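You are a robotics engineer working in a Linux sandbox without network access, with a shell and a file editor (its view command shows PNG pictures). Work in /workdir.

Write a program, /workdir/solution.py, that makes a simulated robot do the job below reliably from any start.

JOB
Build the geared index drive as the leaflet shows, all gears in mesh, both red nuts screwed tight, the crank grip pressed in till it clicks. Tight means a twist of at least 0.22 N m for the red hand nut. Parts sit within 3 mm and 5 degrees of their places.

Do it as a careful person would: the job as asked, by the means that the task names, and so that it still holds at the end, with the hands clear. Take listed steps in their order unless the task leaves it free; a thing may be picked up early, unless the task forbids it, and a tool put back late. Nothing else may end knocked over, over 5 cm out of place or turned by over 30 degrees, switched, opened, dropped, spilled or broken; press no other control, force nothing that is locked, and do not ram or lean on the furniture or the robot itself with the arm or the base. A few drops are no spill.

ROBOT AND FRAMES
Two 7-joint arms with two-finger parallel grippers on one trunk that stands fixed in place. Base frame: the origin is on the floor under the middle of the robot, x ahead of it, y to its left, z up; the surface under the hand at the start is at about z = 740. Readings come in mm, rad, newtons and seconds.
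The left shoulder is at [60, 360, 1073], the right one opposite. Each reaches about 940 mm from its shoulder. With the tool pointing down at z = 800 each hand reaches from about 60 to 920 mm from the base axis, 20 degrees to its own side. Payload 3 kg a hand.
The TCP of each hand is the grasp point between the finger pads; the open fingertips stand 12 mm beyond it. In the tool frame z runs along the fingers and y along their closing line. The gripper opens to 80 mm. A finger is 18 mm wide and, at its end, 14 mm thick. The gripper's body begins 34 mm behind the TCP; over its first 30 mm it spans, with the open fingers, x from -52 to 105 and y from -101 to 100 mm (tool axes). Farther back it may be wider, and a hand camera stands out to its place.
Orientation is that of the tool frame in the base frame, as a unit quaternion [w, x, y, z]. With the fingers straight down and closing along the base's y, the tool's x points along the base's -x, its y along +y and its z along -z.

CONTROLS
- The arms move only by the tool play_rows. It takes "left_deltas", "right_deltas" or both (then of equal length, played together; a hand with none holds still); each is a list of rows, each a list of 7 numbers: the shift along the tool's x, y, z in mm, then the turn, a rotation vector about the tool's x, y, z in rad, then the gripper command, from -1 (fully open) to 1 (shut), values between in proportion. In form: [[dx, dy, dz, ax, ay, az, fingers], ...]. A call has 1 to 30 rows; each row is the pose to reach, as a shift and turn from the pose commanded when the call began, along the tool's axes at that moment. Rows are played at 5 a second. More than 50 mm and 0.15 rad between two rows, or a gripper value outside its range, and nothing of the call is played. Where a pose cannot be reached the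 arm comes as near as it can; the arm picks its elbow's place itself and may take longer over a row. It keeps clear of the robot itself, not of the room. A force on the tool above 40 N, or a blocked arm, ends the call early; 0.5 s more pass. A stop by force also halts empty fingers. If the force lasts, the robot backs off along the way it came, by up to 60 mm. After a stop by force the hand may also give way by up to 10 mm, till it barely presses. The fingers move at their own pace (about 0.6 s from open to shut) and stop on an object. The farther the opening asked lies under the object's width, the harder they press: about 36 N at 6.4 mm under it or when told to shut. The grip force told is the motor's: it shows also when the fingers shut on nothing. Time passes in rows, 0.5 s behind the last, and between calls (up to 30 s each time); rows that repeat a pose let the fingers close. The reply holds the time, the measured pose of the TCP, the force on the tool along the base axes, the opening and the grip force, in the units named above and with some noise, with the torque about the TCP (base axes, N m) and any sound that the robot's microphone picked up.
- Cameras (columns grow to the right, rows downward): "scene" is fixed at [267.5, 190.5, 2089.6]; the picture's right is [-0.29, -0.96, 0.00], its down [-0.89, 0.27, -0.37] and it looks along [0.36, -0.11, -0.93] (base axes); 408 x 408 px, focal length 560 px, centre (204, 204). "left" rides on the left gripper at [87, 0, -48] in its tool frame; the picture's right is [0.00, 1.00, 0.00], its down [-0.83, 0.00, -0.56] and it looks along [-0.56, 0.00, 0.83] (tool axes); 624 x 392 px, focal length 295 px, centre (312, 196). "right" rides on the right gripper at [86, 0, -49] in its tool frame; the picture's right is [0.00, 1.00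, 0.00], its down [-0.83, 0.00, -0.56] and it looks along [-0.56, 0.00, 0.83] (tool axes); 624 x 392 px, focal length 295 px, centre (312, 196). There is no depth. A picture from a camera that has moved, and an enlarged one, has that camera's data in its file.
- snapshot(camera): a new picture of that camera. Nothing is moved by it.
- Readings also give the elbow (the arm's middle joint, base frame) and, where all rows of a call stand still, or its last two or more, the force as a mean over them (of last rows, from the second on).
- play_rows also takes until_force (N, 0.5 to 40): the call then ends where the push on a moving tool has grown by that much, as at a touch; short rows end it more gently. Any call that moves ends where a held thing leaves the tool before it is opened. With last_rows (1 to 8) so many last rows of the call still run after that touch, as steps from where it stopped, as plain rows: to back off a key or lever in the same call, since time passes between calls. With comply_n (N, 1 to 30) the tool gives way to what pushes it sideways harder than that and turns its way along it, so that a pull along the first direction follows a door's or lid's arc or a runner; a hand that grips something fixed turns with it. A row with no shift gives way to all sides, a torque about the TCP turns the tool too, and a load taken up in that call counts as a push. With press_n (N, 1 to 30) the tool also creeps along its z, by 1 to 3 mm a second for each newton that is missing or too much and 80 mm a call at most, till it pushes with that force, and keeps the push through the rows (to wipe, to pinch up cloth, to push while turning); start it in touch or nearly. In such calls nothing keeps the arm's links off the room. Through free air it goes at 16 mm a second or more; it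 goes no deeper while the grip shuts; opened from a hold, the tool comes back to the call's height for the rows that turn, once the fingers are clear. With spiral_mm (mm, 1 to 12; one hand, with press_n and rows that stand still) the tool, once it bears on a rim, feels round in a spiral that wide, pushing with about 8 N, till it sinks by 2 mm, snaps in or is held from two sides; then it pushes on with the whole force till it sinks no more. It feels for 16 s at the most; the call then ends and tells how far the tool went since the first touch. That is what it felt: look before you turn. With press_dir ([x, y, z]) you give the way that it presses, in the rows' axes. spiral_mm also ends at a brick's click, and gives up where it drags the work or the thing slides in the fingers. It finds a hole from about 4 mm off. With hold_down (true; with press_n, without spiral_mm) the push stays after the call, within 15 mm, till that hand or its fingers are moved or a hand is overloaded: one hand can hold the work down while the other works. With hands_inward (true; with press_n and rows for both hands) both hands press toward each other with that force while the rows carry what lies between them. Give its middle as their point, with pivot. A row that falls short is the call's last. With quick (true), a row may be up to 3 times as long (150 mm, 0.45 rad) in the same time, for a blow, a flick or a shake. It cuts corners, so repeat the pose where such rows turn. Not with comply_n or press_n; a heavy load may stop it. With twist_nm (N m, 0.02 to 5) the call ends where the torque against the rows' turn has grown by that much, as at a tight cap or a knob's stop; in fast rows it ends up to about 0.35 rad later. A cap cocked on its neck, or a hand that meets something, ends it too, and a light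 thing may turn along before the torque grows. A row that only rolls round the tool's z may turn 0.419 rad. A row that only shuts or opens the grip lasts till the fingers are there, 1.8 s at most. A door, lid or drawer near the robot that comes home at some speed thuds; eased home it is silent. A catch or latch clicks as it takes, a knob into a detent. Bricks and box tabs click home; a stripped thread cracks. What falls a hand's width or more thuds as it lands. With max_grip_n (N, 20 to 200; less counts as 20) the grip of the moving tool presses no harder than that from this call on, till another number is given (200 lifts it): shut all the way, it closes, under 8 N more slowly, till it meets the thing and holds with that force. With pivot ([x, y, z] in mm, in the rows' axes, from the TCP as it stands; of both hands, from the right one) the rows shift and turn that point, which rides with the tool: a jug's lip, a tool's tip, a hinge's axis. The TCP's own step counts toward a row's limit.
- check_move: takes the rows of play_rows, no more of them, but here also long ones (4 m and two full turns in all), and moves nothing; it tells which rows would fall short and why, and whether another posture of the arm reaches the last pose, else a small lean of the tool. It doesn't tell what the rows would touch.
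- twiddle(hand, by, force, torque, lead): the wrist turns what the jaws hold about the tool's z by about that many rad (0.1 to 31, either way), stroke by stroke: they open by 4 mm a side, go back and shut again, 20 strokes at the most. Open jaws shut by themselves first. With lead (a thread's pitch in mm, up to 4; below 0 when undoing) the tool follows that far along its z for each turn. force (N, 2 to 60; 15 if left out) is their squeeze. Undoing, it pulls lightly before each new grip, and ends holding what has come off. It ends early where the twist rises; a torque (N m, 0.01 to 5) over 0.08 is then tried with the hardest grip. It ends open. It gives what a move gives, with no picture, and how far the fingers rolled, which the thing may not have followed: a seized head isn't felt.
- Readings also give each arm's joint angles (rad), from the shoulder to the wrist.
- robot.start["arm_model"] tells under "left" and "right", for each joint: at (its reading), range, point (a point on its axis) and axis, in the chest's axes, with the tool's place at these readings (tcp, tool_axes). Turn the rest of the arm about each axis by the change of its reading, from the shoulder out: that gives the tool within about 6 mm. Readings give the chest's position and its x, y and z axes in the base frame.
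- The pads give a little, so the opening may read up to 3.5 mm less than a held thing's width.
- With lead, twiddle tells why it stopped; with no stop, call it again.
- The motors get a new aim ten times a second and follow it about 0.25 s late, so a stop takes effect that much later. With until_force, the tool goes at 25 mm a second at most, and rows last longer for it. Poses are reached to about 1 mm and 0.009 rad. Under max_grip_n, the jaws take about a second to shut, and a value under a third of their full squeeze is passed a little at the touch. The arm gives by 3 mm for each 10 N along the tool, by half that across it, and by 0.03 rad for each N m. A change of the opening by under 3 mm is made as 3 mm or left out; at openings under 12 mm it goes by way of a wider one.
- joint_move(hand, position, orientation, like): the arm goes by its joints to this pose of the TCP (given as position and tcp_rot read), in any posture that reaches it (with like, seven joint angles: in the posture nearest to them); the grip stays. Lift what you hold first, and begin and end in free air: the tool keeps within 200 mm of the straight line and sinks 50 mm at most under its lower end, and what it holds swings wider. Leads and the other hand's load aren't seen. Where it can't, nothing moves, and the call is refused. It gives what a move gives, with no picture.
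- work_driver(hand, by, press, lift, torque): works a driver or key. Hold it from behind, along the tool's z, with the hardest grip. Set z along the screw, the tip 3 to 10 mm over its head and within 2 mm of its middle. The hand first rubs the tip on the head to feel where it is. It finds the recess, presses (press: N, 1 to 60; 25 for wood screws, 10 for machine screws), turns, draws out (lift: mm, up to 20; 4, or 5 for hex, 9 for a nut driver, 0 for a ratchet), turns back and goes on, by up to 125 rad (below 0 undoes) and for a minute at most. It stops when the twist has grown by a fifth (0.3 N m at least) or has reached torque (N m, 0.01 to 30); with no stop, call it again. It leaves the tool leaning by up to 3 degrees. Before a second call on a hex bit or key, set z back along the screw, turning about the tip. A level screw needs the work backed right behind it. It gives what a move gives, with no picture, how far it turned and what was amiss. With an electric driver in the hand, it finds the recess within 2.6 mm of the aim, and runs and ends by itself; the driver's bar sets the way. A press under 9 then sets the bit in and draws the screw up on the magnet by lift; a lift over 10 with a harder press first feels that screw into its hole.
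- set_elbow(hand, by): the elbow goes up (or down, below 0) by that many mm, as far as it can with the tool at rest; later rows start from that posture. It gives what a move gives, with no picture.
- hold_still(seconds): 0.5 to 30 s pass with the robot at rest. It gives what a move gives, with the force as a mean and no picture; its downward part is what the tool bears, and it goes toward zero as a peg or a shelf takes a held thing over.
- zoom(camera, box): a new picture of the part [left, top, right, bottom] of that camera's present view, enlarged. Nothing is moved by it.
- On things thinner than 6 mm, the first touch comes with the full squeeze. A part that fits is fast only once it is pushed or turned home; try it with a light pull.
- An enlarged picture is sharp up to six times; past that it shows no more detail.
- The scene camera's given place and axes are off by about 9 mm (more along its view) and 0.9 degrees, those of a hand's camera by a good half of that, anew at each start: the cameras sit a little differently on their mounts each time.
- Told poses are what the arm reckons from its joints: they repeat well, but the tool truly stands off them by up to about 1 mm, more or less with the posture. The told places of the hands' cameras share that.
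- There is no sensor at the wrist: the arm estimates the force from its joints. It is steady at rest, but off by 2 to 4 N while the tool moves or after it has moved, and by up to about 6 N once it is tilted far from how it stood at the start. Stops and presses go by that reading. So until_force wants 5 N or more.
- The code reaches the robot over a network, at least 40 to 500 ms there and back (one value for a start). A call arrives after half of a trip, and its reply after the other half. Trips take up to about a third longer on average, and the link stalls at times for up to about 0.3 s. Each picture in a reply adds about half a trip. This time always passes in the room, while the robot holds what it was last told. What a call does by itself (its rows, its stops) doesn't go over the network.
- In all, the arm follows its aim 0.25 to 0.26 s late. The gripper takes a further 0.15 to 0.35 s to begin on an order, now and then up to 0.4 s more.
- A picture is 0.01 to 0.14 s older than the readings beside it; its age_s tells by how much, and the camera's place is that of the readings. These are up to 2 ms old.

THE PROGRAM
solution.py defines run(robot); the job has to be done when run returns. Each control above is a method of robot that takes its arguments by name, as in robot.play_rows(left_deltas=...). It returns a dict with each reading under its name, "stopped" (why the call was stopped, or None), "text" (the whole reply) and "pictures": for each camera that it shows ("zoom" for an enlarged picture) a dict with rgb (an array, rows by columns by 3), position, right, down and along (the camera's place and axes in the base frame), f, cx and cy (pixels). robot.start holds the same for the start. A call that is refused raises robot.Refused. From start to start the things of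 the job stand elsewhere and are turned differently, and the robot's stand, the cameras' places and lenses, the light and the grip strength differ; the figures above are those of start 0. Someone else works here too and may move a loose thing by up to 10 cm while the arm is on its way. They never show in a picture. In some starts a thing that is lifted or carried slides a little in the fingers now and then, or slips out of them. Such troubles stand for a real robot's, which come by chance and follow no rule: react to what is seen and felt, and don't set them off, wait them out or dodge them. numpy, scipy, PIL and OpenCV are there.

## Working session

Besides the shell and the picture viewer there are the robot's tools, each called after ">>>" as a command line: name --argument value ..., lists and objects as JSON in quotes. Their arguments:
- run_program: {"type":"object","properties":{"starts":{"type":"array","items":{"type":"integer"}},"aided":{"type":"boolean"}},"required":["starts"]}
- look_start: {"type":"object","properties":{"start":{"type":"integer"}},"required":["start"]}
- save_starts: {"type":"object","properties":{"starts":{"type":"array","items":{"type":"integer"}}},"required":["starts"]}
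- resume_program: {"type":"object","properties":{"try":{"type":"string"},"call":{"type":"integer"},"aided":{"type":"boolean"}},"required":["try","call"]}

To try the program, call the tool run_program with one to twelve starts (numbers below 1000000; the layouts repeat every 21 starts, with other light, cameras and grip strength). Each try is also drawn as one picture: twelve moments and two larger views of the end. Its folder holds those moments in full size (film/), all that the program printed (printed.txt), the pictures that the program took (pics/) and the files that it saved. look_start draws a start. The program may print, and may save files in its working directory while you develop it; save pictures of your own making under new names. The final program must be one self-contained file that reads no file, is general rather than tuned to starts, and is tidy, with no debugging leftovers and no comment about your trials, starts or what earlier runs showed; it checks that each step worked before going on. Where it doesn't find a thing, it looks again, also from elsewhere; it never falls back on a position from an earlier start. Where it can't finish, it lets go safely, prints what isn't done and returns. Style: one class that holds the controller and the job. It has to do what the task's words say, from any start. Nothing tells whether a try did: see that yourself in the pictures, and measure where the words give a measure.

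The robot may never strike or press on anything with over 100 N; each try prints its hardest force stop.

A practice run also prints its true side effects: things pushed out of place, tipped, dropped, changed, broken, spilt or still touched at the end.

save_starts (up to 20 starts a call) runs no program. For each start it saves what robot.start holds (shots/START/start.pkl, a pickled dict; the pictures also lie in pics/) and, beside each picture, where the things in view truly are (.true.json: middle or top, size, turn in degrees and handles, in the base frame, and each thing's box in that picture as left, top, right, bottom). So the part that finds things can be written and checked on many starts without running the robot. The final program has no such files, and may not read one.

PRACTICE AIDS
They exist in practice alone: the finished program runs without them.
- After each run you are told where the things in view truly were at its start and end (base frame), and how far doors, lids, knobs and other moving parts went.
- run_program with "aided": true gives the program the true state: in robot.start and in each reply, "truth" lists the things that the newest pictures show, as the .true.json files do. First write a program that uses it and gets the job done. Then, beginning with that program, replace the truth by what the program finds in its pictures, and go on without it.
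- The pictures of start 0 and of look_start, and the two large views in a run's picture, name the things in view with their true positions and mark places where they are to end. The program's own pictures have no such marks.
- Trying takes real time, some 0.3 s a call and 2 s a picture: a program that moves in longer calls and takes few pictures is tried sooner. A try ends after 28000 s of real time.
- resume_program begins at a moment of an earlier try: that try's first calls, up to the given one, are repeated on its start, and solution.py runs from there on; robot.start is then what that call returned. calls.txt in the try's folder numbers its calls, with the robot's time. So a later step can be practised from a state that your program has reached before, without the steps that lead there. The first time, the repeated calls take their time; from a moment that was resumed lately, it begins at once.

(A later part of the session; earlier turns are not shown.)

```bash
cd /workdir && sed -n 1,520p job.py
```

```text
# ---------------------------------------------------------------- the hand

SIDE = {"left": 1, "right": -1}
FINGERS_DOWN = np.diag([-1.0, 1, -1, 1])
FINGERTIP = 12.0
SLIDE_OPENING = 24.0
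THREAD_PITCH = 1.25
NUT_TORQUE = 0.35
VIEW_SPOTS = {"left": ((-190, 0), (50, 60), (60, 280), (-70, 290), (-190, 290)),
              "right": ((50, -280), (-70, -320), (-190, -320))}


def tool_pose(at, yaw, tilt=0.0):
    """Fingers down, leaning by tilt away from the camera's side; at yaw 0 the camera is on the robot's side."""
    return flat(*at, yaw) @ frame(turn=(0, -tilt, 0)) @ FINGERS_DOWN


def raised(pose, by):
    return frame((0, 0, by)) @ pose


def heading(tool):
    return np.arctan2(-tool[0, 1], tool[1, 1])


def finger_solids(opening):
    """The fingers, a little oversize, as they hide things from the camera."""
    return [prism(oblong(width, thick, (0, side * (opening / 2 + middle))), low, high)
            for side in (1, -1) for width, thick, middle, low, high in ((21, 16, 8.5, -7, 13.5), (25, 22, 18, -40, -5))]


def hand_boxes(opening):
    """The hand as boxes (middle, half size) in the tool frame; the first two are the pads, short of their tips."""
    pads = [((0, side * (opening / 2 + 7.5), 1.5), (9.5, 7.5, 7.5)) for side in (1, -1)]
    shanks = [((0, side * (opening / 2 + 17.5), -20), (11, 9.5, 14)) for side in (1, -1)]
    return np.array(pads + shanks + [((0, 0, -87), (22, 103, 53)), ((-37, 0, -64), (16, 17, 20)),
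                                     ((67, 0, -74), (46, 15, 27)), ((0, 0, -180), (48, 48, 80))])


def box_gap(points, pose, boxes):
    """Least distance from world points to boxes that stand in the frame pose."""
    local = apply(inverse(pose), points)
    local = local[np.all(np.abs(local) < np.max(np.abs(boxes[:, 0]) + boxes[:, 1], axis=0) + 40, axis=1)]
    outside = np.abs(local[:, None] - boxes[:, 0]) - boxes[:, 1]
    return np.min(norm(outside.clip(0, None)) + outside.max(-1).clip(None, 0), initial=40)


def lowest(pose, boxes):
    return np.min(apply(pose, boxes[:, 0])[:, 2] - boxes[:, 1] @ np.abs(pose[2, :3]))


def bounds(sort):
    low, high = sort.cloud.min(0), sort.cloud.max(0)
    return np.array([[(low + high) / 2, (high - low) / 2]])


def hold_pose(way, angle, tilt):
    """The tool in a part's frame for one way of grasping it."""
    reach = (way.middle - way.floor - 9 * abs(np.sin(tilt))) / np.cos(tilt)
    return tool_pose((0, 0, way.middle), angle - np.pi / 2, tilt) @ frame((0, 0, reach - FINGERTIP))


def fit_held(view, sort, pose, rock=0.01):
    """Refine the pose of a part between the pads, which leave it free to slide and swivel."""
    pads = view.tool @ frame((0, 0, 6))
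    hold = inverse(pads) @ pose

    def model(change, _=None):
        return pads @ frame(change[:3], change[3:]) @ hold

    spread = (2, 0.7, 2, rock, 0.06, 0.04 if sort.folds else 0.001)
    change, share = fit_edges([view], sort.solids, model, spread, (3, 2, 1, 0.6, 0.4))
    return model(change), share


def slipped_poses(view, sort, hold):
    """Likely poses of a part that has slid, swivelled or turned in the fingers."""
    pads = frame((0, 0, 6))
    swivels = np.linspace(-1, 1, 21) * min(0.7, 14 / sort.radius)
    turns = np.linspace(-1, 1, 11) * min(0.35, 10 / sort.radius) if sort.folds else [0]
    poses = [view.tool @ pads @ frame(turn=(0, a, 0)) @ inverse(pads) @ hold @ flat(0, 0, 0, b)
             for a, b in product(swivels, turns)]
    shifts = np.array(list(product(range(-11, 12), [0], range(-5, 13)))) @ view.tool[:3, :3].T
    return likely_poses(view, sort.solids, poses, shifts, 8)


# ---------------------------------------------------------------- the job

class Builder:
    """Finds the kit with the hand cameras and builds the drive in the leaflet's order."""

    def __init__(self, robot):
        self.robot = robot
        self.state = dict(robot.start)
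        self.jaw = {hand: 80.0 for hand in SIDE}
        self.mount = {hand: np.eye(4) for hand in SIDE}
        self.cameras = {hand: make_view(robot.start["pictures"][hand]) for hand in SIDE}
        self.lens = {hand: inverse(self.tool(hand)) @ self.cameras[hand].told for hand in SIDE}
        self.looks = {hand: 1 for hand in SIDE}
        self.at_rest = True
        self.arms = {hand: self.measure_arm(hand) for hand in SIDE}
        self.base = None
        self.bench = None
        self.leaflet = np.zeros((0, 3))
        self.felt = np.zeros((0, 3))
        self.board = self.new_part(BOARD)
        middle = self.new_part(MIDDLE_GEAR, MIDDLE_AXLE, 8)
        crank = self.new_part(CRANK_GEAR, CRANK_AXLE, 8, middle)
        pinion = self.new_part(PINION, MIDDLE_AXLE, 20, middle)
        arm = self.new_part(ARM, CRANK_AXLE, 36, crank)
        self.parts = [self.new_part(WHITE_SPACER, MIDDLE_AXLE, 0), self.new_part(WHITE_SPACER, CRANK_AXLE, 0),
                      self.new_part(BLUE_SPACER, INDEX_AXLE, 0), middle, crank, pinion,
                      self.new_part(INDEX_GEAR, INDEX_AXLE, 21, pinion),
                      self.new_part(PILLAR, LEFT_STUD, 0), self.new_part(PILLAR, RIGHT_STUD, 0),
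                      self.new_part(BRIDGE, (3, 20, 72), 45),
                      self.new_part(NUT, LEFT_STUD, 57), self.new_part(NUT, RIGHT_STUD, 57),
                      arm, self.new_part(GRIP, CRANK_AXLE, 38, arm)]

    @staticmethod
    def new_part(sort, pin=None, level=0, mate=None):
        """pose is in the world while loose, in the tool while in hand, and in the base's frame once fitted."""
        return SimpleNamespace(sort=sort, pin=pin, level=level, mate=mate, pose=None, last_seen=None, hand=None,
                               fitted=False, done=False)

    # ------------------------------------------------------------ arms

    def call(self, control, **arguments):
        reply = getattr(self.robot, control)(**arguments)
        self.state.update(reply)
        self.at_rest = control == "hold_still"
        return reply

    def tool(self, hand):
        w, x, y, z = self.state[f"{hand}_tcp_rot"]
        return frame(self.state[f"{hand}_position"], Rotation.from_quat([x, y, z, w]).as_rotvec())

    def opening(self, hand):
        return self.state[f"{hand}_gripper_width"]

    def measure_arm(self, hand):
        model = self.state["arm_model"][hand]
        shoulder, elbow, wrist = np.array(model["point"])[[0, 3, 4]]
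        offset = np.array(model["tcp"]) - wrist
        along = abs(offset @ model["axis"][6])
        return SimpleNamespace(shoulder=self.state["chest position"] + shoulder @ np.array(self.state["chest axes"]),
                               span=norm(elbow - shoulder) + norm(wrist - elbow), along=along,
                               across=np.sqrt(offset @ offset - along ** 2), roll=model["range"][6])

    def spare_reach(self, hand, tool):
        """How far the arm is from being stretched out at this pose."""
        arm = self.arms[hand]
        line = tool[:3, 3] - arm.along * tool[:3, 2] - arm.shoulder
        along = line @ tool[:3, 2]
        return arm.span - np.hypot(norm(line - along * tool[:3, 2]) - arm.across, along)

    def roll(self, hand, tool):
        """The last joint's angle at this pose, about, and the arm's bearing."""
        arm = self.arms[hand]
        line = tool[:3, 3] - arm.along * tool[:3, 2] - arm.shoulder
        bearing, middle = np.arctan2(line[1], line[0]), np.mean(arm.roll)
        return middle + wrap(SIDE[hand] * (heading(tool) - bearing) - middle), bearing

    def reaches(self, hand, tool, spare=8):
        low, high = self.arms[hand].roll
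        return self.spare_reach(hand, tool) > spare and low + 0.2 < self.roll(hand, tool)[0] < high - 0.1

    def pulled_in(self, hand, tool, spare=25):
        """The pose, slid toward the shoulder as far as it takes to reach it."""
        toward = (self.arms[hand].shoulder - tool[:3, 3]) * [1, 1, 0]
        for _ in range(80):
            if self.spare_reach(hand, tool) > spare:
                break
            tool = frame(5 * toward / norm(toward)) @ tool
        return tool

    def between(self, hand, start, goal, step, pace=1.0):
        """Poses up to goal, turning the way that the wrist allows; pace above 1 turns late, below 1 early."""
        yaws = [bearing + SIDE[hand] * roll for roll, bearing in (self.roll(hand, start), self.roll(hand, goal))]
        leans = [flat(0, 0, 0, -yaw) @ pose for yaw, pose in zip(yaws, (start, goal))]
        lean = turn_of(inverse(leans[0]) @ leans[1])
        line = goal[:3, 3] - start[:3, 3]
        turn = np.hypot(yaws[1] - yaws[0], norm(lean)) * max(1, pace)
        count = int(max(norm(line) * max(1, 1 / pace) / step, turn / min(0.13, step / 200))) + 1
        poses = []
        for t in np.arange(1, count + 1) / count:
            gone, turned = (t, t ** pace) if pace >= 1 else (t ** (1 / pace), t)
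            pose = flat(0, 0, 0, yaws[0] + turned * (yaws[1] - yaws[0])) @ leans[0] @ frame(turn=turned * lean)
            pose[:3, 3] = start[:3, 3] + gone * line
            poses.append(pose)
        return poses

    def play(self, hand, steps, **options):
        """Play poses given in the tool's present frame; a held thing that gets away ends the step."""
        rows = [[*map(float, step[:3, 3]), *map(float, turn_of(step)), 1 - self.jaw[hand] / 40] for step in steps]
        reply = self.call("play_rows", **{f"{hand}_deltas": rows}, **options)
        self.check_hold(hand)
        return reply

    def check_hold(self, hand):
        part = self.held(hand)
        if part and self.opening(hand) < min(way.width for way in part.sort.grasps) - 7:
            self.lose(part)
            raise RuntimeError(f"the {part.sort.name} slipped out of the fingers")

    def follow(self, hand, poses, **options):
        """Go through world poses; returns why the arm stopped early, if it did."""
        for i in range(0, len(poses), 22):
            back = inverse(self.tool(hand))
            reply = self.play(hand, [back @ pose for pose in poses[i:i + 22]], **options)
            if reply["stopped"]:
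                return reply["stopped"]
        return None

    def move(self, hand, goal, step=40, **options):
        return self.follow(hand, self.between(hand, self.tool(hand), goal, step), **options)

    def rise(self, hand, by, step=15, **options):
        return self.move(hand, raised(self.tool(hand), by), step, **options)

    def close_in(self, hand, goal, heights, **options):
        """Sink toward goal by way of these heights, mending the place each time; the joints stick if they go back."""
        foot = frame(self.held(hand).pose[:3, 3] if self.held(hand) else (0, 0, 0))
        for height in heights:
            aim = raised(goal, height)
            askew = turn_of(inverse(aim) @ self.tool(hand))
            if norm(askew) < 0.009:
                aim = aim @ foot @ frame(turn=askew) @ inverse(foot)
            if self.move(hand, aim, 5 if options else 10, **options):
                break
            self.note("  close", height, (self.tool(hand) @ foot - goal @ foot)[:3, 3], np.degrees(turn_of(self.tool(hand) @ inverse(goal))))  #DBG

    def set_jaws(self, hand, opening):
        self.jaw[hand] = float(np.clip(opening, 0, 80))
        self.play(hand, [np.eye(4)])

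    def travel(self, hand, goal):
        """Go to goal: straight up, across just over everything in the way, and straight down."""
        start, cloud = self.tool(hand), self.obstacles()
        best = None
        for level in min(start[2, 3], goal[2, 3]) + np.array([0, 20, 40, 60, 90, 120, 160]):
            ends = [raised(pose, max(0, level - pose[2, 3])) for pose in (start, goal)]
            for pace in (1, 2.5, 0.4):
                across = self.between(hand, *ends, 30 if self.held(hand) else 45, pace)
                gap = min(min(self.gap(hand, pose, cloud), self.spare_reach(hand, pose) + 10) for pose in across)
                if best is None or gap > best[0] + 1:
                    best = gap, ends, across
                if gap > 14:
                    break
            if best[0] > 14:
                break
        gap, ends, across = best
        if gap < 3:
            raise RuntimeError("no clear way for the hand")
        up = self.between(hand, start, ends[0], 25) if ends[0][2, 3] > start[2, 3] else []
        down = self.between(hand, ends[1], goal, 25) if ends[1][2, 3] > goal[2, 3] else []
        stopped = self.follow(hand, up + up[-1:] + across + (across[-1:] + down if down else []))
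        if stopped or norm(self.tool(hand)[:3, 3] - goal[:3, 3]) > 8:
            raise RuntimeError(f"the {hand} hand didn't get there ({stopped})")

    def park(self, hand):
        shoulder = self.arms[hand].shoulder
        place = shoulder + [470, 0, -90]
        if norm(self.tool(hand)[:3, 3] - place) > 20:
            self.travel(hand, tool_pose(place, 0))

    def take_turn(self, hand):
        """Get the other hand out of this one's way."""
        other = "left" if hand == "right" else "right"
        if SIDE[other] * self.tool(other)[1, 3] < 330 or self.tool(other)[2, 3] < self.bench_level() + 200:
            self.park(other)

    # ------------------------------------------------------------ what stands where

    def bench_level(self):
        return 740.0 if self.base is None else self.base[2, 3] - BASE_HEIGHT

    def held(self, hand):
        return next((part for part in self.parts if part.hand == hand), None)

    def pose_of(self, part):
        if part.hand:
            return self.tool(part.hand) @ part.pose
        return self.base @ part.pose if part.fitted else part.pose

    def lose(self, part):
        """Forget where the part is; the search for it begins where it last was."""
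        part.last_seen = self.pose_of(part)[:3, 3]
        part.pose, part.hand, part.fitted = None, None, False

    def standing(self, *but):
        """Sort and pose of each known thing that isn't in a hand."""
        but = [id(thing) for thing in but]
        things = [(p.sort, self.pose_of(p)) for p in self.parts + [self.board]
                  if p.pose is not None and not p.hand and id(p) not in but]
        return things + ([] if self.base is None or id(BASE) in but else [(BASE, self.base)])

    def obstacles(self, *but):
        return np.vstack([self.leaflet, self.felt] + [apply(pose, sort.cloud) for sort, pose in self.standing(*but)])

    def hand_gap(self, tool, opening, cloud):
        boxes = hand_boxes(opening)
        return min(box_gap(cloud, tool, boxes), lowest(tool, boxes) - self.bench_level())

    def gap(self, hand, tool, cloud):
        """Room round the hand and what it carries."""
        gap, part = self.hand_gap(tool, self.opening(hand), cloud), self.held(hand)
        if part:
            pose, boxes = tool @ part.pose, bounds(part.sort)
            gap = min(gap, box_gap(cloud, pose, boxes), lowest(pose, boxes) - self.bench_level())
        return gap

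    # ------------------------------------------------------------ looking

    def look(self, hand, points=None):
        """A view from the hand's camera: all of it, or enlarged to show these world points."""
        if not self.at_rest:
            self.call("hold_still", seconds=0.6)
        if points is None:
            picture = self.robot.snapshot(camera=hand)["pictures"][hand]
        else:
            camera = self.camera_at(hand, self.tool(hand))
            pixels = project(camera, points).clip(0, camera.size)
            half = camera.size / 2 * np.clip(np.max((np.ptp(pixels, axis=0) + 24) / camera.size), 1 / 6, 1)
            middle = np.clip((pixels.min(0) + pixels.max(0)) / 2, half, camera.size - half)
            box = [int(round(v)) for v in (*(middle - half), *(middle + half))]
            picture = self.robot.zoom(camera=hand, box=box)["pictures"]["zoom"]
        view = make_view(picture, self.mount[hand])
        self.looks[hand] += 1
        change = inverse(self.tool(hand) @ self.lens[hand]) @ view.told
        self.lens[hand] = self.lens[hand] @ frame(change[:3, 3] / self.looks[hand], turn_of(change) / self.looks[hand])
        view.tool = view.told @ inverse(self.lens[hand])
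        view.fingers = finger_solids(self.opening(hand))
        return view

    def camera_at(self, hand, tool):
        """The view that the hand would have from a pose, without its picture."""
        camera = self.cameras[hand]
        return SimpleNamespace(pose=tool @ self.lens[hand] @ self.mount[hand], f=camera.f, centre=camera.centre,
                               size=camera.size, tool=tool, fingers=finger_solids(self.opening(hand)))

    def screened(self, views, but=None):
        """Tell the views what is known to stand in them, other than the thing looked for."""
        for view in views:
            view.blockers = [(view.fingers, view.tool)] + [(sort.solids, pose) for sort, pose in self.standing(but)]
            view.blockers += [(p.sort.solids, view.tool @ p.pose) for p in self.parts if p.hand and p is not but]
        return views

    def find_base(self):
        """First rough pose of the base, before the cameras are calibrated."""
        level = self.bench_level() + BASE_HEIGHT
        for x, y, z, yaw in ((560, 100, 300, 0), (480, 250, 360, 0), (480, -50, 360, 0), (620, 100, 360, -0.6)):
            self.take_turn("left")
            self.travel("left", tool_pose((x, y, level + z), yaw))
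            views = self.screened([self.look("left")])
            fits = [self.fit_base_roughly(views, pose @ flat(0, 0, 0, turn))
                    for pose in candidates(views[0], BASE, level) for turn in (0, np.pi)]
            pose, share = max(fits, key=lambda fit: fit[1], default=(None, 0))
            self.note("base", share, pose)  #DBG
            if share > 0.7:
                self.base = flat(*pose[:2, 3], level, yaw_of(pose))
                return
        raise RuntimeError("the base wasn't found")

    @staticmethod
    def fit_base_roughly(views, pose):
        """Fit the rim to the bench top's border first, which nothing else resembles, then all edges."""
        view = views[0]
        wood = cv2.GaussianBlur(200 * np.float32(~is_bench(bench_tones(view))), (0, 0), 1.5)
        border = SimpleNamespace(**{**vars(view), "image": np.dstack([wood] * 3)})
        rim = SimpleNamespace(solids=BASE.solids[:1], middle=np.zeros(3))
        pose, _ = fit_pose([border], rim, pose, (15, 15, 10, 0.015, 0.015, 0.05), (30, 20, 12, 8, 5))
        return fit_pose(views, BASE, pose, (3, 3, 3, 0.015, 0.015, 0.01), (5, 3, 2, 2))

    def calibrate(self, hand):
        """Find how the camera truly sits on the hand, from views of the base in differing poses."""
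        self.take_turn(hand)
        aim = apply(self.base, (0, 0, 20)) - [0, 20 * (1 - SIDE[hand]), 0]
        views, seen = [], []
        for yaw, tilt in ((0, 0), (0, 22), (60, -10), (-75, 0), (-150, -28), (-150, 0), (-30, -20), (30, 10)):
            tool = tool_pose((0, 0, 0), np.radians(SIDE[hand] * yaw), np.radians(tilt))
            camera = tool @ self.lens[hand]
            self.travel(hand, self.pulled_in(hand, frame(aim - 250 * camera[:3, 2] - camera[:3, 3]) @ tool))
            view = self.screened([self.look(hand)], BASE)[0]
            pose, share = self.fit_base_roughly([view], self.base)
            self.note("calibration view", share, pose)  #DBG
            if share > 0.7:
                views.append(view)
                seen.append(inverse(view.pose) @ pose)
            if len(views) == 6:
                break
        if len(views) < 4:
            raise RuntimeError(f"the {hand} camera couldn't be calibrated")
        self.base[2, 3] = self.feel_base(hand)
        corners = np.array(list(product((-100, 100), (-50, 50), (0, 50))))

        def misses(x):
            mount, base = frame(x[:3], x[3:6] / 100), self.base @ flat(*x[6:8], 0, x[8] / 100)
            return np.ravel([apply(v.told @ mount @ pose, corners) - apply(base, corners) for v, pose in zip(views, seen)])

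        fit = least_squares(misses, np.zeros(9), loss="soft_l1", f_scale=0.5)
        self.note("mount", fit.x, np.std(fit.fun), np.abs(fit.fun).max())  #DBG
        if np.median(np.abs(fit.fun)) > 1:
            raise RuntimeError(f"the {hand} camera's views don't agree")
        self.mount[hand] = frame(fit.x[:3], fit.x[3:6] / 100)
        self.base = self.base @ flat(*fit.x[6:8], 0, fit.x[8] / 100)
        for view in views:
            view.pose = view.told @ self.mount[hand]
        return views

    def feel_base(self, hand):
        """The height of the base's top, by a light touch."""
        self.jaw[hand] = SLIDE_OPENING
        self.travel(hand, tool_pose(apply(self.base, (60, -62, FINGERTIP + 22)), yaw_of(self.base) + np.pi / 2))
        if not self.rise(hand, -40, 2, until_force=6):
            raise RuntimeError("the base wasn't felt")
        level = self.tool(hand)[2, 3] - FINGERTIP
        self.note("felt", level, self.state[f"{hand}_contact_force"])  #DBG
        self.rise(hand, 25, 8)
        return level

    def view_from(self, hand, x, y, height, yaw=0.0):
        """A whole view from over a spot given from the base's middle."""
        self.take_turn(hand)
        if self.jaw[hand] < 80 and not self.held(hand):
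            self.jaw[hand] = 80.0
        self.travel(hand, self.pulled_in(hand, tool_pose(self.base[:3, 3] + [x, y, height], yaw)))
        return self.look(hand)

    def survey(self):
        """Calibrate both cameras and find the bench top, the leaflet and every part."""
        self.find_base()
        views = self.calibrate("right")[:1] + self.view_side("right")
        views += self.calibrate("left")[:1] + self.view_side("left")
        self.spot_all(views)
        self.map_bench(views)
        for part in self.parts:
            if part.pose is not None and self.behind_leaflet(part.pose[:3, 3]):
                part.pose = None

    def view_side(self, hand):
        """Views of this hand's side of the bench."""
        return [self.view_from(hand, x, y, 215) for x, y in VIEW_SPOTS[hand]]

    def ground(self, at):
        """The height of what lies under a spot: the base, the peg board or the bench top."""
        for sort, pose, top in ((BASE, self.base, 0), (BOARD, self.board.pose, BOARD_HEIGHT)):
            if pose is not None and np.all(np.abs(apply(inverse(pose), at)[:2]) < sort.face.outline.max(0)):
                return pose[2, 3] + top
        return self.bench_level()

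    def behind_leaflet(self, at):
        at, wall = apply(inverse(self.base), at), apply(inverse(self.base), self.leaflet)
        wall = wall[np.abs(wall[:, 0] - at[0]) < 8]
        return len(wall) > 0 and at[1] > wall[:, 1].min()

    def sightings(self, sort, views, lost):
        """Things of this sort that stand on the ground in the views, as (merit, pose)."""
        usual = BOARD_HEIGHT if sort.name in ON_BOARD else 0
        heights = {usual, 0, BOARD_HEIGHT, BASE_HEIGHT} if lost else {usual}
        found = []
        for view, height in product(views, heights):
            for merit, pose in find(view, sort, self.bench_level() + height):
                at = pose[:3, 3]
                known = sort is not BOARD and self.board.pose is not None
                ground = self.ground(at) if known else self.bench_level() + usual
                if merit > 0.5 and abs(at[2] - ground) < 4.5 and not self.behind_leaflet(at):
                    in_socket = sort is GRIP and ground > self.bench_level()
                    found.append((merit, flat(*at[:2], ground + in_socket, yaw_of(pose))))
        return found

    def spot_all(self, views):
        """Find the loose things anew; one that doesn't show stays where it was last seen."""
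        loose = [part for part in self.parts if not part.fitted and not part.hand]
        loose.insert(len(loose) if self.board.pose is None else 0, self.board)
        for sort in {part.sort.name: part.sort for part in loose}.values():
            alike = [part for part in loose if part.sort is sort]
            before = [part.pose for part in alike if part.pose is not None]
            for part in alike:
                part.pose = None
            self.screened(views)
            found = [(0.45 if any(in_sight(v, apply(pose, sort.cloud)).mean() > 0.9 for v in views) else 0.75, pose)
                     for pose in before]
            found += self.sightings(sort, views, self.bench is not None and len(before) < len(alike))
            self.note("spot", sort.name, [(round(m, 2), p[:3, 3].round()) for m, p in sorted(found, key=lambda f: -f[0])[:6]])  #DBG
            for _, pose in sorted(found, key=lambda f: -f[0]):
                taken = [other for other_sort, other in self.standing() if other_sort is not BASE and other_sort is not BOARD]
                if alike and all(norm(other[:3, 3] - pose[:3, 3]) > 15 for other in taken):
                    alike.pop(0).pose = pose

    def map_bench(self, views):
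        """The outline of the bench top, and the leaflet as a leaning wall behind the base."""
        tops, feet = [], []
        for view in self.screened(views):
            points, pixels, inside = plan_view(view, self.bench_level(), 5.0)
            inside[inside] = in_sight(view, points[inside])
            colours = sample(bench_tones(view), pixels)
            blue = cv2.erode(np.uint8(is_bench(colours) & (colours[..., 1] - colours[..., 0] > -0.15) & inside), None)
            tops.append(points[blue > 0, :2])
            paper = cv2.erode(np.uint8((likeness(colours, (0.17, -0.2, 0.4)) > 0.3) & inside), np.ones((2, 2)))
            feet.append(points[paper > 0])
        self.bench = cv2.convexHull(np.float32(np.vstack(tops)))
        feet = apply(inverse(self.base), np.vstack(feet))
        feet = feet[(feet[:, 1] > 140) & (np.abs(feet[:, 0]) < 400)]
        walls = []
        for x in range(-400, 400, 10):
            column = np.sort(feet[np.abs(feet[:, 0] - x) <= 5, 1])
            if len(column) > 8:
                walls += [(x, column[2] - 5 + 0.42 * z, z - BASE_HEIGHT) for z in range(0, 280, 12)]
        self.leaflet = apply(self.base, np.reshape(walls, (-1, 3)))
        self.note("leaflet", self.leaflet[::24 * 5, :2].round().tolist(), "bench", cv2.boundingRect(self.bench))  #DBG

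    def search(self, part):
        """Look for a part whose place isn't known: round where it last was, then all over the bench."""
        places = [(hand, x, y, 0) for hand in SIDE for x, y in VIEW_SPOTS[hand]]
        places += [("left", 0, 100, -2.6), ("left", -50, 400, 1.0), ("right", -50, -400, -1.0)]
        if part.last_seen is not None:
            x, y = part.last_seen[:2] - self.base[:2, 3]
            hand = "left" if y > -150 else "right"
```

```bash
cd /workdir && sed -n 520,1040p job.py
```

```text
            hand = "left" if y > -150 else "right"
            places = [(hand, x - 60 * np.cos(yaw), y - 60 * np.sin(yaw), yaw) for yaw in (0, -1.0, 1.0)] + places
        for hand, x, y, yaw in places:
            self.spot_all([self.view_from(hand, x, y, 215, yaw)])
            if all(other.pose is not None for other in self.parts if other.sort is part.sort):
                return
        if part.pose is None:
            raise RuntimeError(f"the {part.sort.name} wasn't found")

    def relocate(self, hand, part):
        """Measure a loose part from close by."""
        views = self.screened([self.look(hand, apply(part.pose, part.sort.cloud))], part)
        pose, share = fit_any_turn(views, part.sort, part.pose, (3, 3, 0.3, 0, 0, 0.05), (5, 3, 1.5, 0.8, 0.6))
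        self.note("relocate", part.sort.name, share, pose, views=views, sort=part.sort)  #DBG
        if share < 0.5:
            self.lose(part)
            raise RuntimeError(f"the {part.sort.name} isn't where it was seen")
        part.pose = pose

    def confirm(self, hand, part):
        """Measure a loose part from close by, and see that what was planned for it still holds."""
        seen = part.pose
        self.relocate(hand, part)
        turn = yaw_of(part.pose) - yaw_of(seen)
        rest = wrap(turn, 2 * np.pi / (part.sort.folds or 1))
        if norm(part.pose[:2, 3] - seen[:2, 3]) > 6 or abs(rest) > 0.15:
            raise RuntimeError(f"the {part.sort.name} has moved")
        part.pose = part.pose @ flat(0, 0, 0, rest - turn)

    def measure_hold(self, hand):
        """Measure how the part sits between the fingers; returns whether it showed."""
        part = self.held(hand)
        around = np.vstack([apply(self.tool(hand) @ frame((0, 0, z)) @ part.pose, part.sort.cloud) for z in (0, 4)])
        view = self.screened([self.look(hand, around)], part)[0]
        pose, share = fit_held(view, part.sort, view.tool @ part.pose)
        if share < 0.7:
            view = self.screened([self.look(hand, np.vstack([around + (9, 9, 0), around - 9]))], part)[0]
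            fits = [fit_held(view, part.sort, guess, 0.05) for guess in slipped_poses(view, part.sort, part.pose)]
            pose, share = max([(pose, share + 0.03)] + fits, key=lambda fit: fit[1])
        self.note("hold", part.sort.name, share, pose, "moved", (inverse(view.tool) @ pose)[:3, 3] - part.pose[:3, 3], np.degrees(turn_of(inverse(view.tool) @ pose @ inverse(part.pose))), "width", self.opening(hand), views=[view], sort=part.sort)  #DBG
        if share > 0.45:
            part.pose = inverse(view.tool) @ pose
        return share > 0.45

    def measure_base(self, hand, marks):
        """Measure the base anew with this hand, most finely at the marks (groups of world points)."""
        views = self.screened([self.look(hand)] + [self.look(hand, points) for points in marks], BASE)
        pose, share = fit_pose(views, BASE, self.base, (2, 2, 1, 0.001, 0.001, 0.005), (4, 2.5, 1.5, 1))
        if share < 0.5:
            raise RuntimeError("the base doesn't show clearly")
        pins = SimpleNamespace(solids=BASE.solids[2:], middle=BASE.middle)
        pose, pin_share = fit_pose(views, pins, pose, (0.7, 0.7, 0.4, 0.001, 0.001, 0.003), (1.5, 1, 0.6))
        self.note("base", share, pin_share, pose, views=views[::-1], sort=BASE)  #DBG
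        middle = apply(inverse(self.base), np.vstack(marks).mean(0))
        self.base = flat(*apply(pose, middle), yaw_of(pose)) @ frame(-middle)
        return views

    def measure_fitted(self, part, views, sink=0.3):
        """Measure a part on the base; returns the share of its edges that showed."""
        self.screened(views, part)
        pose, share = fit_any_turn(views, part.sort, self.pose_of(part), (0.5, 0.5, sink, 0, 0, 0.05), (3, 2, 1, 0.6))
        self.note("fitted", part.sort.name, share, pose, "local", inverse(self.base) @ pose, views=views[::-1], sort=part.sort)  #DBG
        if share > 0.45:
            part.pose = inverse(self.base) @ pose
        return share

    # ------------------------------------------------------------ planning

    def seats(self, part):
        """The world poses that count as this part's place; its turn suits the gear or square that it meets."""
        sort, mate = part.sort, part.mate
        seat = flat(*part.pin[:2], part.level)
        if sort is CRANK_GEAR:
            seat = seat @ flat(0, 0, 0, np.pi / 12 - 2 * wrap(yaw_of(mate.pose), MIDDLE_GEAR.pitch))
        elif sort is INDEX_GEAR:
            seat = seat @ flat(0, 0, 0, np.pi / 30 - 0.4 * wrap(yaw_of(mate.pose), PINION.pitch))
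        elif sort is PINION:
            seat = flat(*mate.pose[:2, 3], part.level, yaw_of(mate.pose))
        elif sort is ARM:
            outward = np.radians(195)
            seat = flat(*mate.pose[:2, 3], part.level, outward + wrap(yaw_of(mate.pose) - outward, np.pi / 2))
            seat = seat @ flat(13, 0, 0)
        elif sort is GRIP:
            seat = flat(*apply(mate.pose, (17, 0, 0))[:2], part.level, yaw_of(mate.pose))
        return [self.base @ seat @ flat(0, 0, 0, a) for a in np.arange(0, 6.28, 2 * np.pi / (sort.folds or 24))]

    @staticmethod
    def entry(part):
        """How far over its place a part is when it first meets what it goes onto."""
        return {"pinion": 32, "crank arm": 12, "crank grip": 10}.get(part.sort.name, part.pin[2] - part.level)

    def strain(self, hand, tool, gap):
        """How awkward a pose is: little room, a stretched arm, a wound-up wrist."""
        return (max(0, 8 - gap) ** 2 / 4 + max(0, 30 - self.spare_reach(hand, tool)) ** 2 / 60
                + abs(self.roll(hand, tool)[0]))

    def pickups(self, part, pose, cloud=None, tilts=(0, 12, 22, 32)):
        """Every workable grasp of the part at this pose, the easiest first."""
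        cloud, own = self.obstacles(part) if cloud is None else cloud, apply(pose, part.sort.cloud)
        cloud = cloud[norm(cloud[:, :2] - pose[:2, 3]) < 260 + part.sort.radius]
        options = []
        for hand, (rank, way), tilt in product(SIDE, enumerate(part.sort.grasps), {s * t for t in tilts for s in (1, -1)}):
            for angle in way.angles:
                hold = hold_pose(way, angle, np.radians(tilt))
                tool = pose @ hold
                if not self.reaches(hand, tool):
                    continue
                for play in (14, 7):
                    opening = way.width + play
                    gap = min(self.hand_gap(tool, opening, cloud), box_gap(own, tool, hand_boxes(opening)[4:]))
                    if gap > 3.5:
                        break
                if gap > 1.5:
                    cost = self.strain(hand, tool, gap) + abs(tilt) / 3 + 2 * rank + (14 - play) / 4
                    options.append(SimpleNamespace(hand=hand, hold=hold, way=way, opening=opening, tilt=tilt, cost=cost))
        return sorted(options, key=lambda option: option.cost)

    def best_seat(self, part, hand, hold, width, cloud):
        """The easiest way to fit a part held like this: (cost, seat, how far short of it the hand must stop)."""
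        options = []
        for seat in self.seats(part):
            tool = seat @ hold
            if not self.reaches(hand, tool, 12):
                continue
            for short in range(0, 33, 4) if part.sort.name in SLEEVES else (0,):
                gap = self.hand_gap(raised(tool, short), width + 8, cloud)
                if gap > 2.5:
                    options.append((self.strain(hand, tool, gap) + short / 3, seat, short))
                    break
        return min(options, key=lambda option: option[0], default=None)

    def direct_plan(self, part, pose, cloud=None):
        """The best grasp at this pose from which the part can go straight to its place, if there is one."""
        options = self.pickups(part, pose, cloud, (0,) if part.sort.name in ("nut", "crank grip", "bridge") else (0, 12))
        cloud, best, known = self.obstacles(part), None, {}
        cloud = cloud[norm(cloud[:, :2] - self.base[:2, 3]) < 330]
        for option in options:
            if best and option.cost > best[0]:
                break
            key = option.hand, option.tilt, option.way.width, round(wrap(heading(option.hold) + 0.01, 2 * np.pi / (part.sort.folds or 24)), 2)
            if key not in known:
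                known[key] = self.best_seat(part, option.hand, option.hold, option.way.width, cloud)
            if known[key] and (best is None or option.cost + known[key][0] < best[0]):
                best = option.cost + known[key][0], option
        return best

    def rest_for(self, part, hand, hold, opening):
        """A free pose on the bench where the hand can put the part, and from where it can be fitted."""
        cloud, options = self.obstacles(part), []
        low = cloud[cloud[:, 2] < self.bench_level() + 60]
        spots = sorted(product(range(-230, 80, 25), range(-300, 400, 40)), key=lambda s: np.hypot(s[0] + 160, s[1] + 50))
        for x, y in spots:
            at = self.base[:2, 3] + (x, y)
            if norm(low[:, :2] - at).min() < 35 or cv2.pointPolygonTest(self.bench, tuple(map(float, at)), True) < 35:
                continue
            poses = []
            for yaw in np.radians(np.arange(0, 360, 15)):
                pose = flat(*at, self.bench_level(), yaw + yaw_of(self.base))
                tool = pose @ hold
                if self.reaches(hand, tool, 20) and box_gap(low, pose, bounds(part.sort)) > 18:
                    gap = self.hand_gap(tool, opening, cloud)
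                    if gap > 2:
                        poses.append((self.strain(hand, tool, gap), pose))
            for cost, pose in sorted(poses, key=lambda p: p[0])[:6:2]:
                plan = self.direct_plan(part, pose)
                if plan:
                    options.append((cost + plan[0], pose))
            if len(options) >= 3:
                break
        if not options:
            raise RuntimeError(f"no free place to put the {part.sort.name}")
        return min(options, key=lambda option: option[0])[1]

    # ------------------------------------------------------------ handling

    def pick(self, part, option):
        """Look at the part from just over it, take it, and lift it clear."""
        hand = option.hand
        self.take_turn(hand)
        self.jaw[hand] = float(option.opening)
        over = 28 + max(0, part.sort.height - option.way.floor - 10)
        self.travel(hand, raised(part.pose @ option.hold, over))
        self.confirm(hand, part)
        goal = part.pose @ option.hold
        self.move(hand, raised(goal, over - 8), 15)
        self.close_in(hand, goal, (10, 3), until_force=9)
        if self.height_over(hand, goal) > 5.5:
            self.lose(part)
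            self.rise(hand, over)
            raise RuntimeError(f"the fingers met something over the {part.sort.name}")
        if self.rise(hand, -self.height_over(hand, goal), 1.5, until_force=6):
            self.rise(hand, 3)
        self.set_jaws(hand, 0)
        self.note("gripped", self.opening(hand), self.state[f"{hand}_finger_force"], self.state[f"{hand}_contact_force"])  #DBG
        if not -5 < self.opening(hand) - option.way.width < 3:
            self.lose(part)
            self.set_jaws(hand, option.opening)
            self.rise(hand, over)
            raise RuntimeError(f"the grasp of the {part.sort.name} failed")
        part.pose, part.hand = inverse(self.tool(hand)) @ part.pose, hand
        self.rise(hand, 30, 8)

    def let_go(self, hand, fitted=False, lift=35):
        part = self.held(hand)
        pose = self.pose_of(part)
        part.pose, part.hand, part.fitted = inverse(self.base) @ pose if fitted else pose, None, fitted
        self.set_jaws(hand, self.opening(hand) + 10)
        self.rise(hand, lift, 10)

    def put_down(self, hand):
        """Stand the held part on a free piece of the bench, to be taken again in a better way."""
        part = self.held(hand)
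        rest = self.rest_for(part, hand, inverse(part.pose), self.opening(hand) + 10)
        self.note("rest", rest)  #DBG
        self.travel(hand, raised(rest @ inverse(part.pose), 30))
        self.measure_hold(hand)
        goal = rest @ inverse(part.pose)
        self.move(hand, raised(goal, 10), 10)
        self.move(hand, raised(goal, -1), 2, until_force=7)
        if self.tool(hand)[2, 3] > goal[2, 3] + 3:
            self.rise(hand, 30)
            self.felt = np.vstack([self.felt, apply(rest, part.sort.cloud)])
            raise RuntimeError("something lies where the part was to be put")
        self.let_go(hand)
        part.pose = flat(*part.pose[:2, 3], self.bench_level(), yaw_of(part.pose))

    def ferry(self, part):
        """Move a loose part to a free place from where it can be fitted."""
        options = self.pickups(part, part.pose)
        if not options:
            raise RuntimeError(f"the {part.sort.name} can't be taken where it lies")
        self.note("ferry", part.sort.name, options[0].cost, options[0].hand, options[0].tilt, np.degrees(heading(part.pose @ options[0].hold)))  #DBG
        self.pick(part, options[0])
        self.put_down(part.hand)

    def slide_plan(self, part, cloud):
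        """The shortest way to slide the bridge to where it can be taken by its middle: hand, hold and poses."""
        start, way, body = part.pose, part.sort.grasps[0], bounds(part.sort)
        low = cloud[cloud[:, 2] < self.bench_level() + 16]
        presses = []
        for hand, tilt, spot, angle in product(SIDE, (16, 24, 32, 40, 46), (0, 40, -40, 85, -85, 103, -103), (90, -90)):
            hold = tool_pose((spot, 0, part.sort.height), np.radians(angle), -np.radians(tilt)) @ frame((9, 0, -FINGERTIP))
            if self.reaches(hand, start @ hold, 12) and self.hand_gap(start @ hold, SLIDE_OPENING, cloud) > 4:
                presses.append((hand, hold))
        holds = [hold_pose(way, angle, 0) for angle in way.angles]
        shifts = product(range(-130, 1, 10), range(-380, 381, 20), np.radians((0, 5, -5, 10, -10, 20, -20, 35, -35)))
        for x, y, turn in sorted(shifts, key=lambda s: np.hypot(s[0], s[1]) + 200 * abs(s[2])):
            goal = flat(*start[:3, 3] + (x, y, 0), yaw_of(start) + turn)
            if not any(self.reaches("left", goal @ hold, 16) for hold in holds) or box_gap(low, goal, body) < 4:
                continue
            if self.hand_gap(goal @ holds[0], way.width + 14, low) < 4 or not self.direct_plan(part, goal, cloud):
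                continue
            for pace in (1, 2, 4):
                poses = [flat(*start[:3, 3] + (x * t ** pace, y * t, 0), yaw_of(start) + turn * t ** pace)
                         for t in np.linspace(0, 1, 29)[1:]]
                if min(box_gap(low, pose, body) for pose in poses[2:]) < 2.5:
                    continue
                for hand, hold in presses:
                    if all(self.reaches(hand, pose @ hold, 12) and self.hand_gap(pose @ hold, SLIDE_OPENING, cloud) > 4
                           for pose in poses[::-3]):
                        return hand, hold, poses
        raise RuntimeError(f"no way to slide the {part.sort.name} within reach")

    def slide(self, part):
        """The bridge lies too far off to be grasped: clear the way and draw it nearer with the fingertips."""
        loose = [p for p in self.parts if p.sort.name in ("crank arm", "nut") and p.pose is not None and not p.fitted
                 and self.pickups(p, p.pose)]
        hand, hold, poses = self.slide_plan(part, self.obstacles(part, *loose))
        self.note("slide", hand, part.pose @ hold, "to", poses[-1])  #DBG
        for other in loose:
            cloud = apply(other.pose, other.sort.cloud)
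            if (min(min(box_gap(cloud, pose, bounds(part.sort)), self.hand_gap(pose @ hold, SLIDE_OPENING, cloud))
                    for pose in poses) < 6 or not self.direct_plan(part, poses[-1], cloud)):
                self.ferry(other)
                return
        self.take_turn(hand)
        self.jaw[hand] = SLIDE_OPENING
        self.travel(hand, raised(part.pose @ hold, 40))
        self.confirm(hand, part)
        self.move(hand, raised(part.pose @ hold, 7), 15)
        self.rise(hand, -12, 2, until_force=6)
        start = self.tool(hand)
        hold = inverse(part.pose) @ start
        reply = self.play(hand, [inverse(start) @ pose @ hold for pose in poses], press_n=10,
                          press_dir=[float(v) for v in -start[2, :3]])
        self.note("slid", self.tool(hand), self.state[f"{hand}_contact_force"])  #DBG
        part.pose = self.tool(hand) @ inverse(hold)
        part.pose = flat(*part.pose[:2, 3], self.bench_level(), yaw_of(part.pose))
        self.rise(hand, 90)
        self.relocate(hand, part)

    def fetch(self, part):
        """Get the part into the hand that will fit it, by way of the bench if need be."""
        for _ in range(5):
            if part.pose is None:
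                self.search(part)
            plan = self.direct_plan(part, part.pose)
            if plan:
                self.note("direct", part.sort.name, plan[0], plan[1].hand, plan[1].tilt, np.degrees(heading(part.pose @ plan[1].hold)))  #DBG
                self.pick(part, plan[1])
                return part.hand
            if part.sort is BRIDGE:
                self.slide(part)
            else:
                self.ferry(part)
        raise RuntimeError(f"the {part.sort.name} couldn't be brought within reach")

    def marks(self, part):
        """Groups of world points on what the part goes onto."""
        if part.sort.name in SQUARE_FITS:
            mate = part.mate
            ring = mate.sort.solids[-1].holes[1] if part.sort is GRIP else mate.sort.solids[-1].outline
            ring = 1.3 * (ring - ring.mean(0)) + ring.mean(0)
            return [apply(self.pose_of(mate), np.c_[ring, np.full(4, mate.sort.height + 0.5)])]
        return [apply(self.base, [(x + dx, y + dy, top - dz) for dx, dy in circle(6)[::8] for dz in (0, 10)])
                for x, y, top in ((LEFT_STUD, RIGHT_STUD) if part.sort is BRIDGE else (part.pin,))]

    def sight(self, hand, part, over):
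        """From near the pose over, where the held part doesn't hide it, measure the place that it goes to."""
        marks, cloud, options = self.marks(part), self.obstacles(), []
        for back, side, up in product((0, 25, 50, 75), (0, 40, -40, 75, -75), (20, 45, 75)):
            tool = flat(*apply(flat(0, 0, 0, heading(over)), (back, side, up))) @ over
            if self.reaches(hand, tool, 15) and self.gap(hand, tool, cloud) > 10:
                camera = self.screened([self.camera_at(hand, tool)], BASE)[0]
                seen = in_sight(camera, np.vstack(marks), 15).mean()
                options.append((norm(np.array([back, side, up])) / 400 - seen * len(marks), tool))
        if not options:
            raise RuntimeError("no place to look from")
        self.travel(hand, min(options, key=lambda option: option[0])[1])
        views = [self.look(hand, marks[0])] if part.sort.name in SQUARE_FITS else self.measure_base(hand, marks)
        if part.mate and self.measure_fitted(part.mate, views) < 0.45 and part.sort.name in SQUARE_FITS:
            raise RuntimeError(f"the {part.mate.sort.name} doesn't show clearly")

    def aim(self, hand, part):
        """Where the tool must be with the held part in its place, and how far short of that it must stop."""
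        best = self.best_seat(part, hand, inverse(part.pose), self.opening(hand), self.obstacles())
        if best is None:
            raise RuntimeError(f"the {part.sort.name} can't be fitted as it is held")
        return best[1] @ inverse(part.pose), best[2]

    def height_over(self, hand, goal):
        return self.tool(hand)[2, 3] - goal[2, 3]

    def insert(self, hand, part):
        """Line the held part up over its place and lower it as far as it goes; returns the tool's pose at the seat."""
        entry = self.entry(part)
        clear = max(entry, 76 - part.level if part.sort.radius > 40 else 0)
        self.sight(hand, part, raised(self.aim(hand, part)[0], clear))
        self.travel(hand, raised(self.aim(hand, part)[0], clear + 17))
        if not self.measure_hold(hand):
            raise RuntimeError(f"the {part.sort.name} doesn't show clearly in the fingers")
        goal, short = self.aim(hand, part)
        self.move(hand, raised(goal, clear + 12), 15)
        self.close_in(hand, goal, (entry + 7, entry + 4.5, entry + 2.5))
        self.note("lined up", self.tool(hand)[:3, 3] - goal[:3, 3], np.degrees(turn_of(self.tool(hand) @ inverse(goal))), "short", short)  #DBG
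        enough = {"nut": 9, "crank grip": 6.5}.get(part.sort.name, short + 1.5)
        for attempt in range(3):
            if attempt or not self.rise(hand, -6, 1, until_force=7):
                self.rise(hand, (short or -1) - self.height_over(hand, goal), 2.5, until_force=9)
            self.note("lowered", self.tool(hand)[:3, 3] - goal[:3, 3], self.state[f"{hand}_contact_force"], self.state[f"{hand}_moment"])  #DBG
            if self.height_over(hand, goal) > enough and attempt < 2:
                self.ease_in(hand, part, goal, attempt)
            if self.height_over(hand, goal) < enough:
                return goal
        self.rise(hand, entry + 25 - self.height_over(hand, goal), 5)
        raise RuntimeError(f"the {part.sort.name} didn't go down")

    def ease_in(self, hand, part, goal, attempt):
        """Under a light push, feel round for the pin or hole, or turn to and fro for the teeth or the square."""
        square = part.sort.name in SQUARE_FITS
        if attempt == 0 and (square or self.height_over(hand, goal) > self.entry(part) - 5):
            self.play(hand, [np.eye(4)] * 3, press_n=8, spiral_mm=3)
        else:
            axis = part.pose @ frame((-13 if part.sort is ARM else 0, 0, 0))
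            swing = min(0.09, (0.6 if part.sort is BRIDGE else 4) / part.sort.radius)
            turns = swing * np.sin(np.linspace(0, 4 * np.pi, 21)[1:]) * np.linspace(0.4, 1.1, 20)
            self.play(hand, [axis @ flat(0, 0, 0, a) @ inverse(axis) for a in turns], press_n=6)
        self.note("eased", attempt, self.tool(hand)[:3, 3] - goal[:3, 3], self.tool(hand), self.state[f"{hand}_contact_force"])  #DBG

    def inspect(self, hand, part):
        """See that a part just let go of has come to rest in its place."""
        part.pose = flat(*part.pose[:2, 3], part.level, yaw_of(part.pose))
        for attempt in range(3):
            if attempt:
                self.view_closely(hand, part, (0, 0.3, -1.0)[attempt])
            share = self.measure_fitted(part, [self.look(hand, apply(self.pose_of(part), part.sort.cloud))], 2)
            seated = share > 0.45 and abs(part.pose[2, 3] - part.level) < 2.8
            part.pose[2, 3] = part.level
            if seated:
                return
        self.lose(part)
        raise RuntimeError(f"the {part.sort.name} isn't seated")

    def view_closely(self, hand, part, yaw, tilt=0.0):
        """Bring the camera to where it has the part in the middle of its view."""
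        self.jaw[hand] = 80.0
        tool = tool_pose((0, 0, 0), yaw, tilt)
        camera = tool @ self.lens[hand] @ self.mount[hand]
        middle = apply(self.pose_of(part), part.sort.cloud).mean(0)
        self.travel(hand, self.pulled_in(hand, frame(middle - 200 * camera[:3, 2] - camera[:3, 3]) @ tool))

    def screw(self, hand, part, goal):
        """Run the nut down its stud till it takes the torque on the bridge."""
        tight = False
        for _ in range(8):
            reply = self.call("twiddle", hand=hand, by=31, force=15, torque=NUT_TORQUE, lead=THREAD_PITCH)
            self.note("twiddled", self.tool(hand), self.height_over(hand, goal), self.opening(hand), reply[f"{hand}_contact_force"], reply[f"{hand}_moment"])  #DBG
            height, resists = self.height_over(hand, goal), "torque asked" in (reply["stopped"] or "")
            tight = resists and height < 2.5
            if tight or height < -4:
                break
            if resists:
                self.call("twiddle", hand=hand, by=-2, force=15, torque=2 * NUT_TORQUE, lead=-THREAD_PITCH)
        yaw = heading(self.tool(hand)) - yaw_of(self.base)
        part.pose, part.hand, part.fitted = flat(*part.pin[:2], part.level, yaw), None, True
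        self.set_jaws(hand, 48)
        self.rise(hand, 35, 10)
        if not tight:
            self.lose(part)
            raise RuntimeError("the nut didn't get tight")

    def press(self, hand, part, goal):
        """Rock the grip in under a growing push till it clicks, since the arm tips and jams a straight push."""
        hinge = inverse(self.tool(hand)) @ self.pose_of(part.mate)
        for force, rock in ((13, 4), (16, 5), (20, 6), (25, 6), (30, 7), (30, 7)):
            leans = np.radians(rock) * np.array([0, 0, 0.35, 0.7, 1, 1, 0.7, 0.35, 0, 0, -0.25, 0, 0])
            reply = self.play(hand, [hinge @ frame(turn=(0, a, 0)) @ inverse(hinge) for a in leans], press_n=force)
            self.note("pressed", force, self.tool(hand), self.height_over(hand, goal), reply[f"{hand}_contact_force"])  #DBG
            if reply.get("heard") and ("snap" in reply["heard"] or "click" in reply["heard"]):
                self.rise(hand, 0.3 * force, 2)
                self.move(hand, raised(goal, -1), 2)
                self.let_go(hand, True)
                return
        self.rise(hand, 45, 3)
        raise RuntimeError("the crank grip didn't click")

    def level_crank(self, hand):
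        """Seat the crank arm again with the fingertips, as pressing the grip leaves it wedged aslant."""
        grip = self.parts[-1]
        for _ in range(3):
            arm = self.pose_of(grip.mate)
            spot = min((arm @ tool_pose((-20, 0, ARM.height + FINGERTIP), yaw) for yaw in (0, np.pi)),
                       key=lambda tool: abs(self.roll(hand, tool)[0]))
            self.jaw[hand] = 0.0
            self.travel(hand, raised(spot, 55))
            self.move(hand, raised(spot, 9), 10)
            self.move(hand, raised(spot, -3), 2, until_force=8)
            self.note("tip", self.height_over(hand, spot), self.state[f"{hand}_contact_force"])  #DBG
            if self.height_over(hand, spot) > 2:
                self.play(hand, [np.eye(4)] * 6, press_n=12)
            self.move(hand, frame(2 * arm[:3, 0]) @ self.tool(hand), 1)
            self.rise(hand, 6, 0.7)
            self.rise(hand, 50)
            self.view_closely(hand, grip, yaw_of(arm) - np.pi / 2, np.radians(-25))
            grip.pose = inverse(self.base) @ self.seats(grip)[0]
            views = self.screened([self.look(hand, apply(self.pose_of(grip), GRIP.cloud))], grip)
            pose, share = fit_pose(views, GRIP, self.pose_of(grip), (1.5, 1.5, 1, 0.06, 0.06, 0), (4, 3, 2, 1, 0.6, 0.5))
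            self.note("lean", share, pose, "local", inverse(self.base) @ pose, views=views, sort=GRIP)  #DBG
            if share > 0.6 and lean_of(pose) < np.radians(4.5):
                return
        raise RuntimeError("the crank doesn't stand upright")

    def fit(self, part):
        """One step of the leaflet, checked."""
        hand = part.hand or ("left" if part.fitted else self.fetch(part))
        if not part.fitted:
            goal = self.insert(hand, part)
            if part.sort is NUT:
                self.screw(hand, part, goal)
            elif part.sort is GRIP:
                self.press(hand, part, goal)
            else:
                self.let_go(hand, True, max(35, self.entry(part) - self.height_over(hand, goal)))
        if part.sort is GRIP:
            self.level_crank(hand)
        else:
            self.inspect(hand, part)
        part.done = True

    def persist(self, step, *arguments, tries=7):
        """Do a step, and again after each trouble; returns whether it worked."""
        for attempt in range(tries):
            try:
                self.recover(attempt)
                step(*arguments)
                return True
            except (RuntimeError, self.robot.Refused) as trouble:
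                print(f"Trouble: {trouble}")
        return False

    def recover(self, attempt):
        """After trouble: lift low hands clear, and now and then take a fresh grasp and a fresh look round."""
        for hand in SIDE if attempt else ():
            low = self.bench_level() + 150 - self.tool(hand)[2, 3]
            if low > 0 and self.spare_reach(hand, raised(self.tool(hand), low)) > 5:
                self.rise(hand, low, 8)
            if attempt % 2 == 0 and self.held(hand) and self.held(hand).sort is not GRIP:
                self.put_down(hand)
        if attempt % 3 == 2 and self.bench is not None:
            self.spot_all([view for hand in SIDE if not self.held(hand) for view in self.view_side(hand)])

    def stand_back(self):
        """Put down whatever is still held and take both hands clear."""
        for hand in SIDE:
            if self.held(hand):
                self.put_down(hand)
            self.park(hand)

    def build(self, first=0, last=99):
        for part in self.parts[first:last]:
            if not self.persist(self.fit, part):
                return
            self.checkpoint(part)  #DBG

    def run(self):
        if self.bench is not None or self.persist(self.survey, tries=3):
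            self.checkpoint(None)  #DBG
            self.build(sum(part.done for part in self.parts))
        self.persist(self.stand_back, tries=3)
        missing = [part.sort.name for part in self.parts if not part.done]
        print("Not done: " + ", ".join(missing) if missing else "The drive is built.")
```

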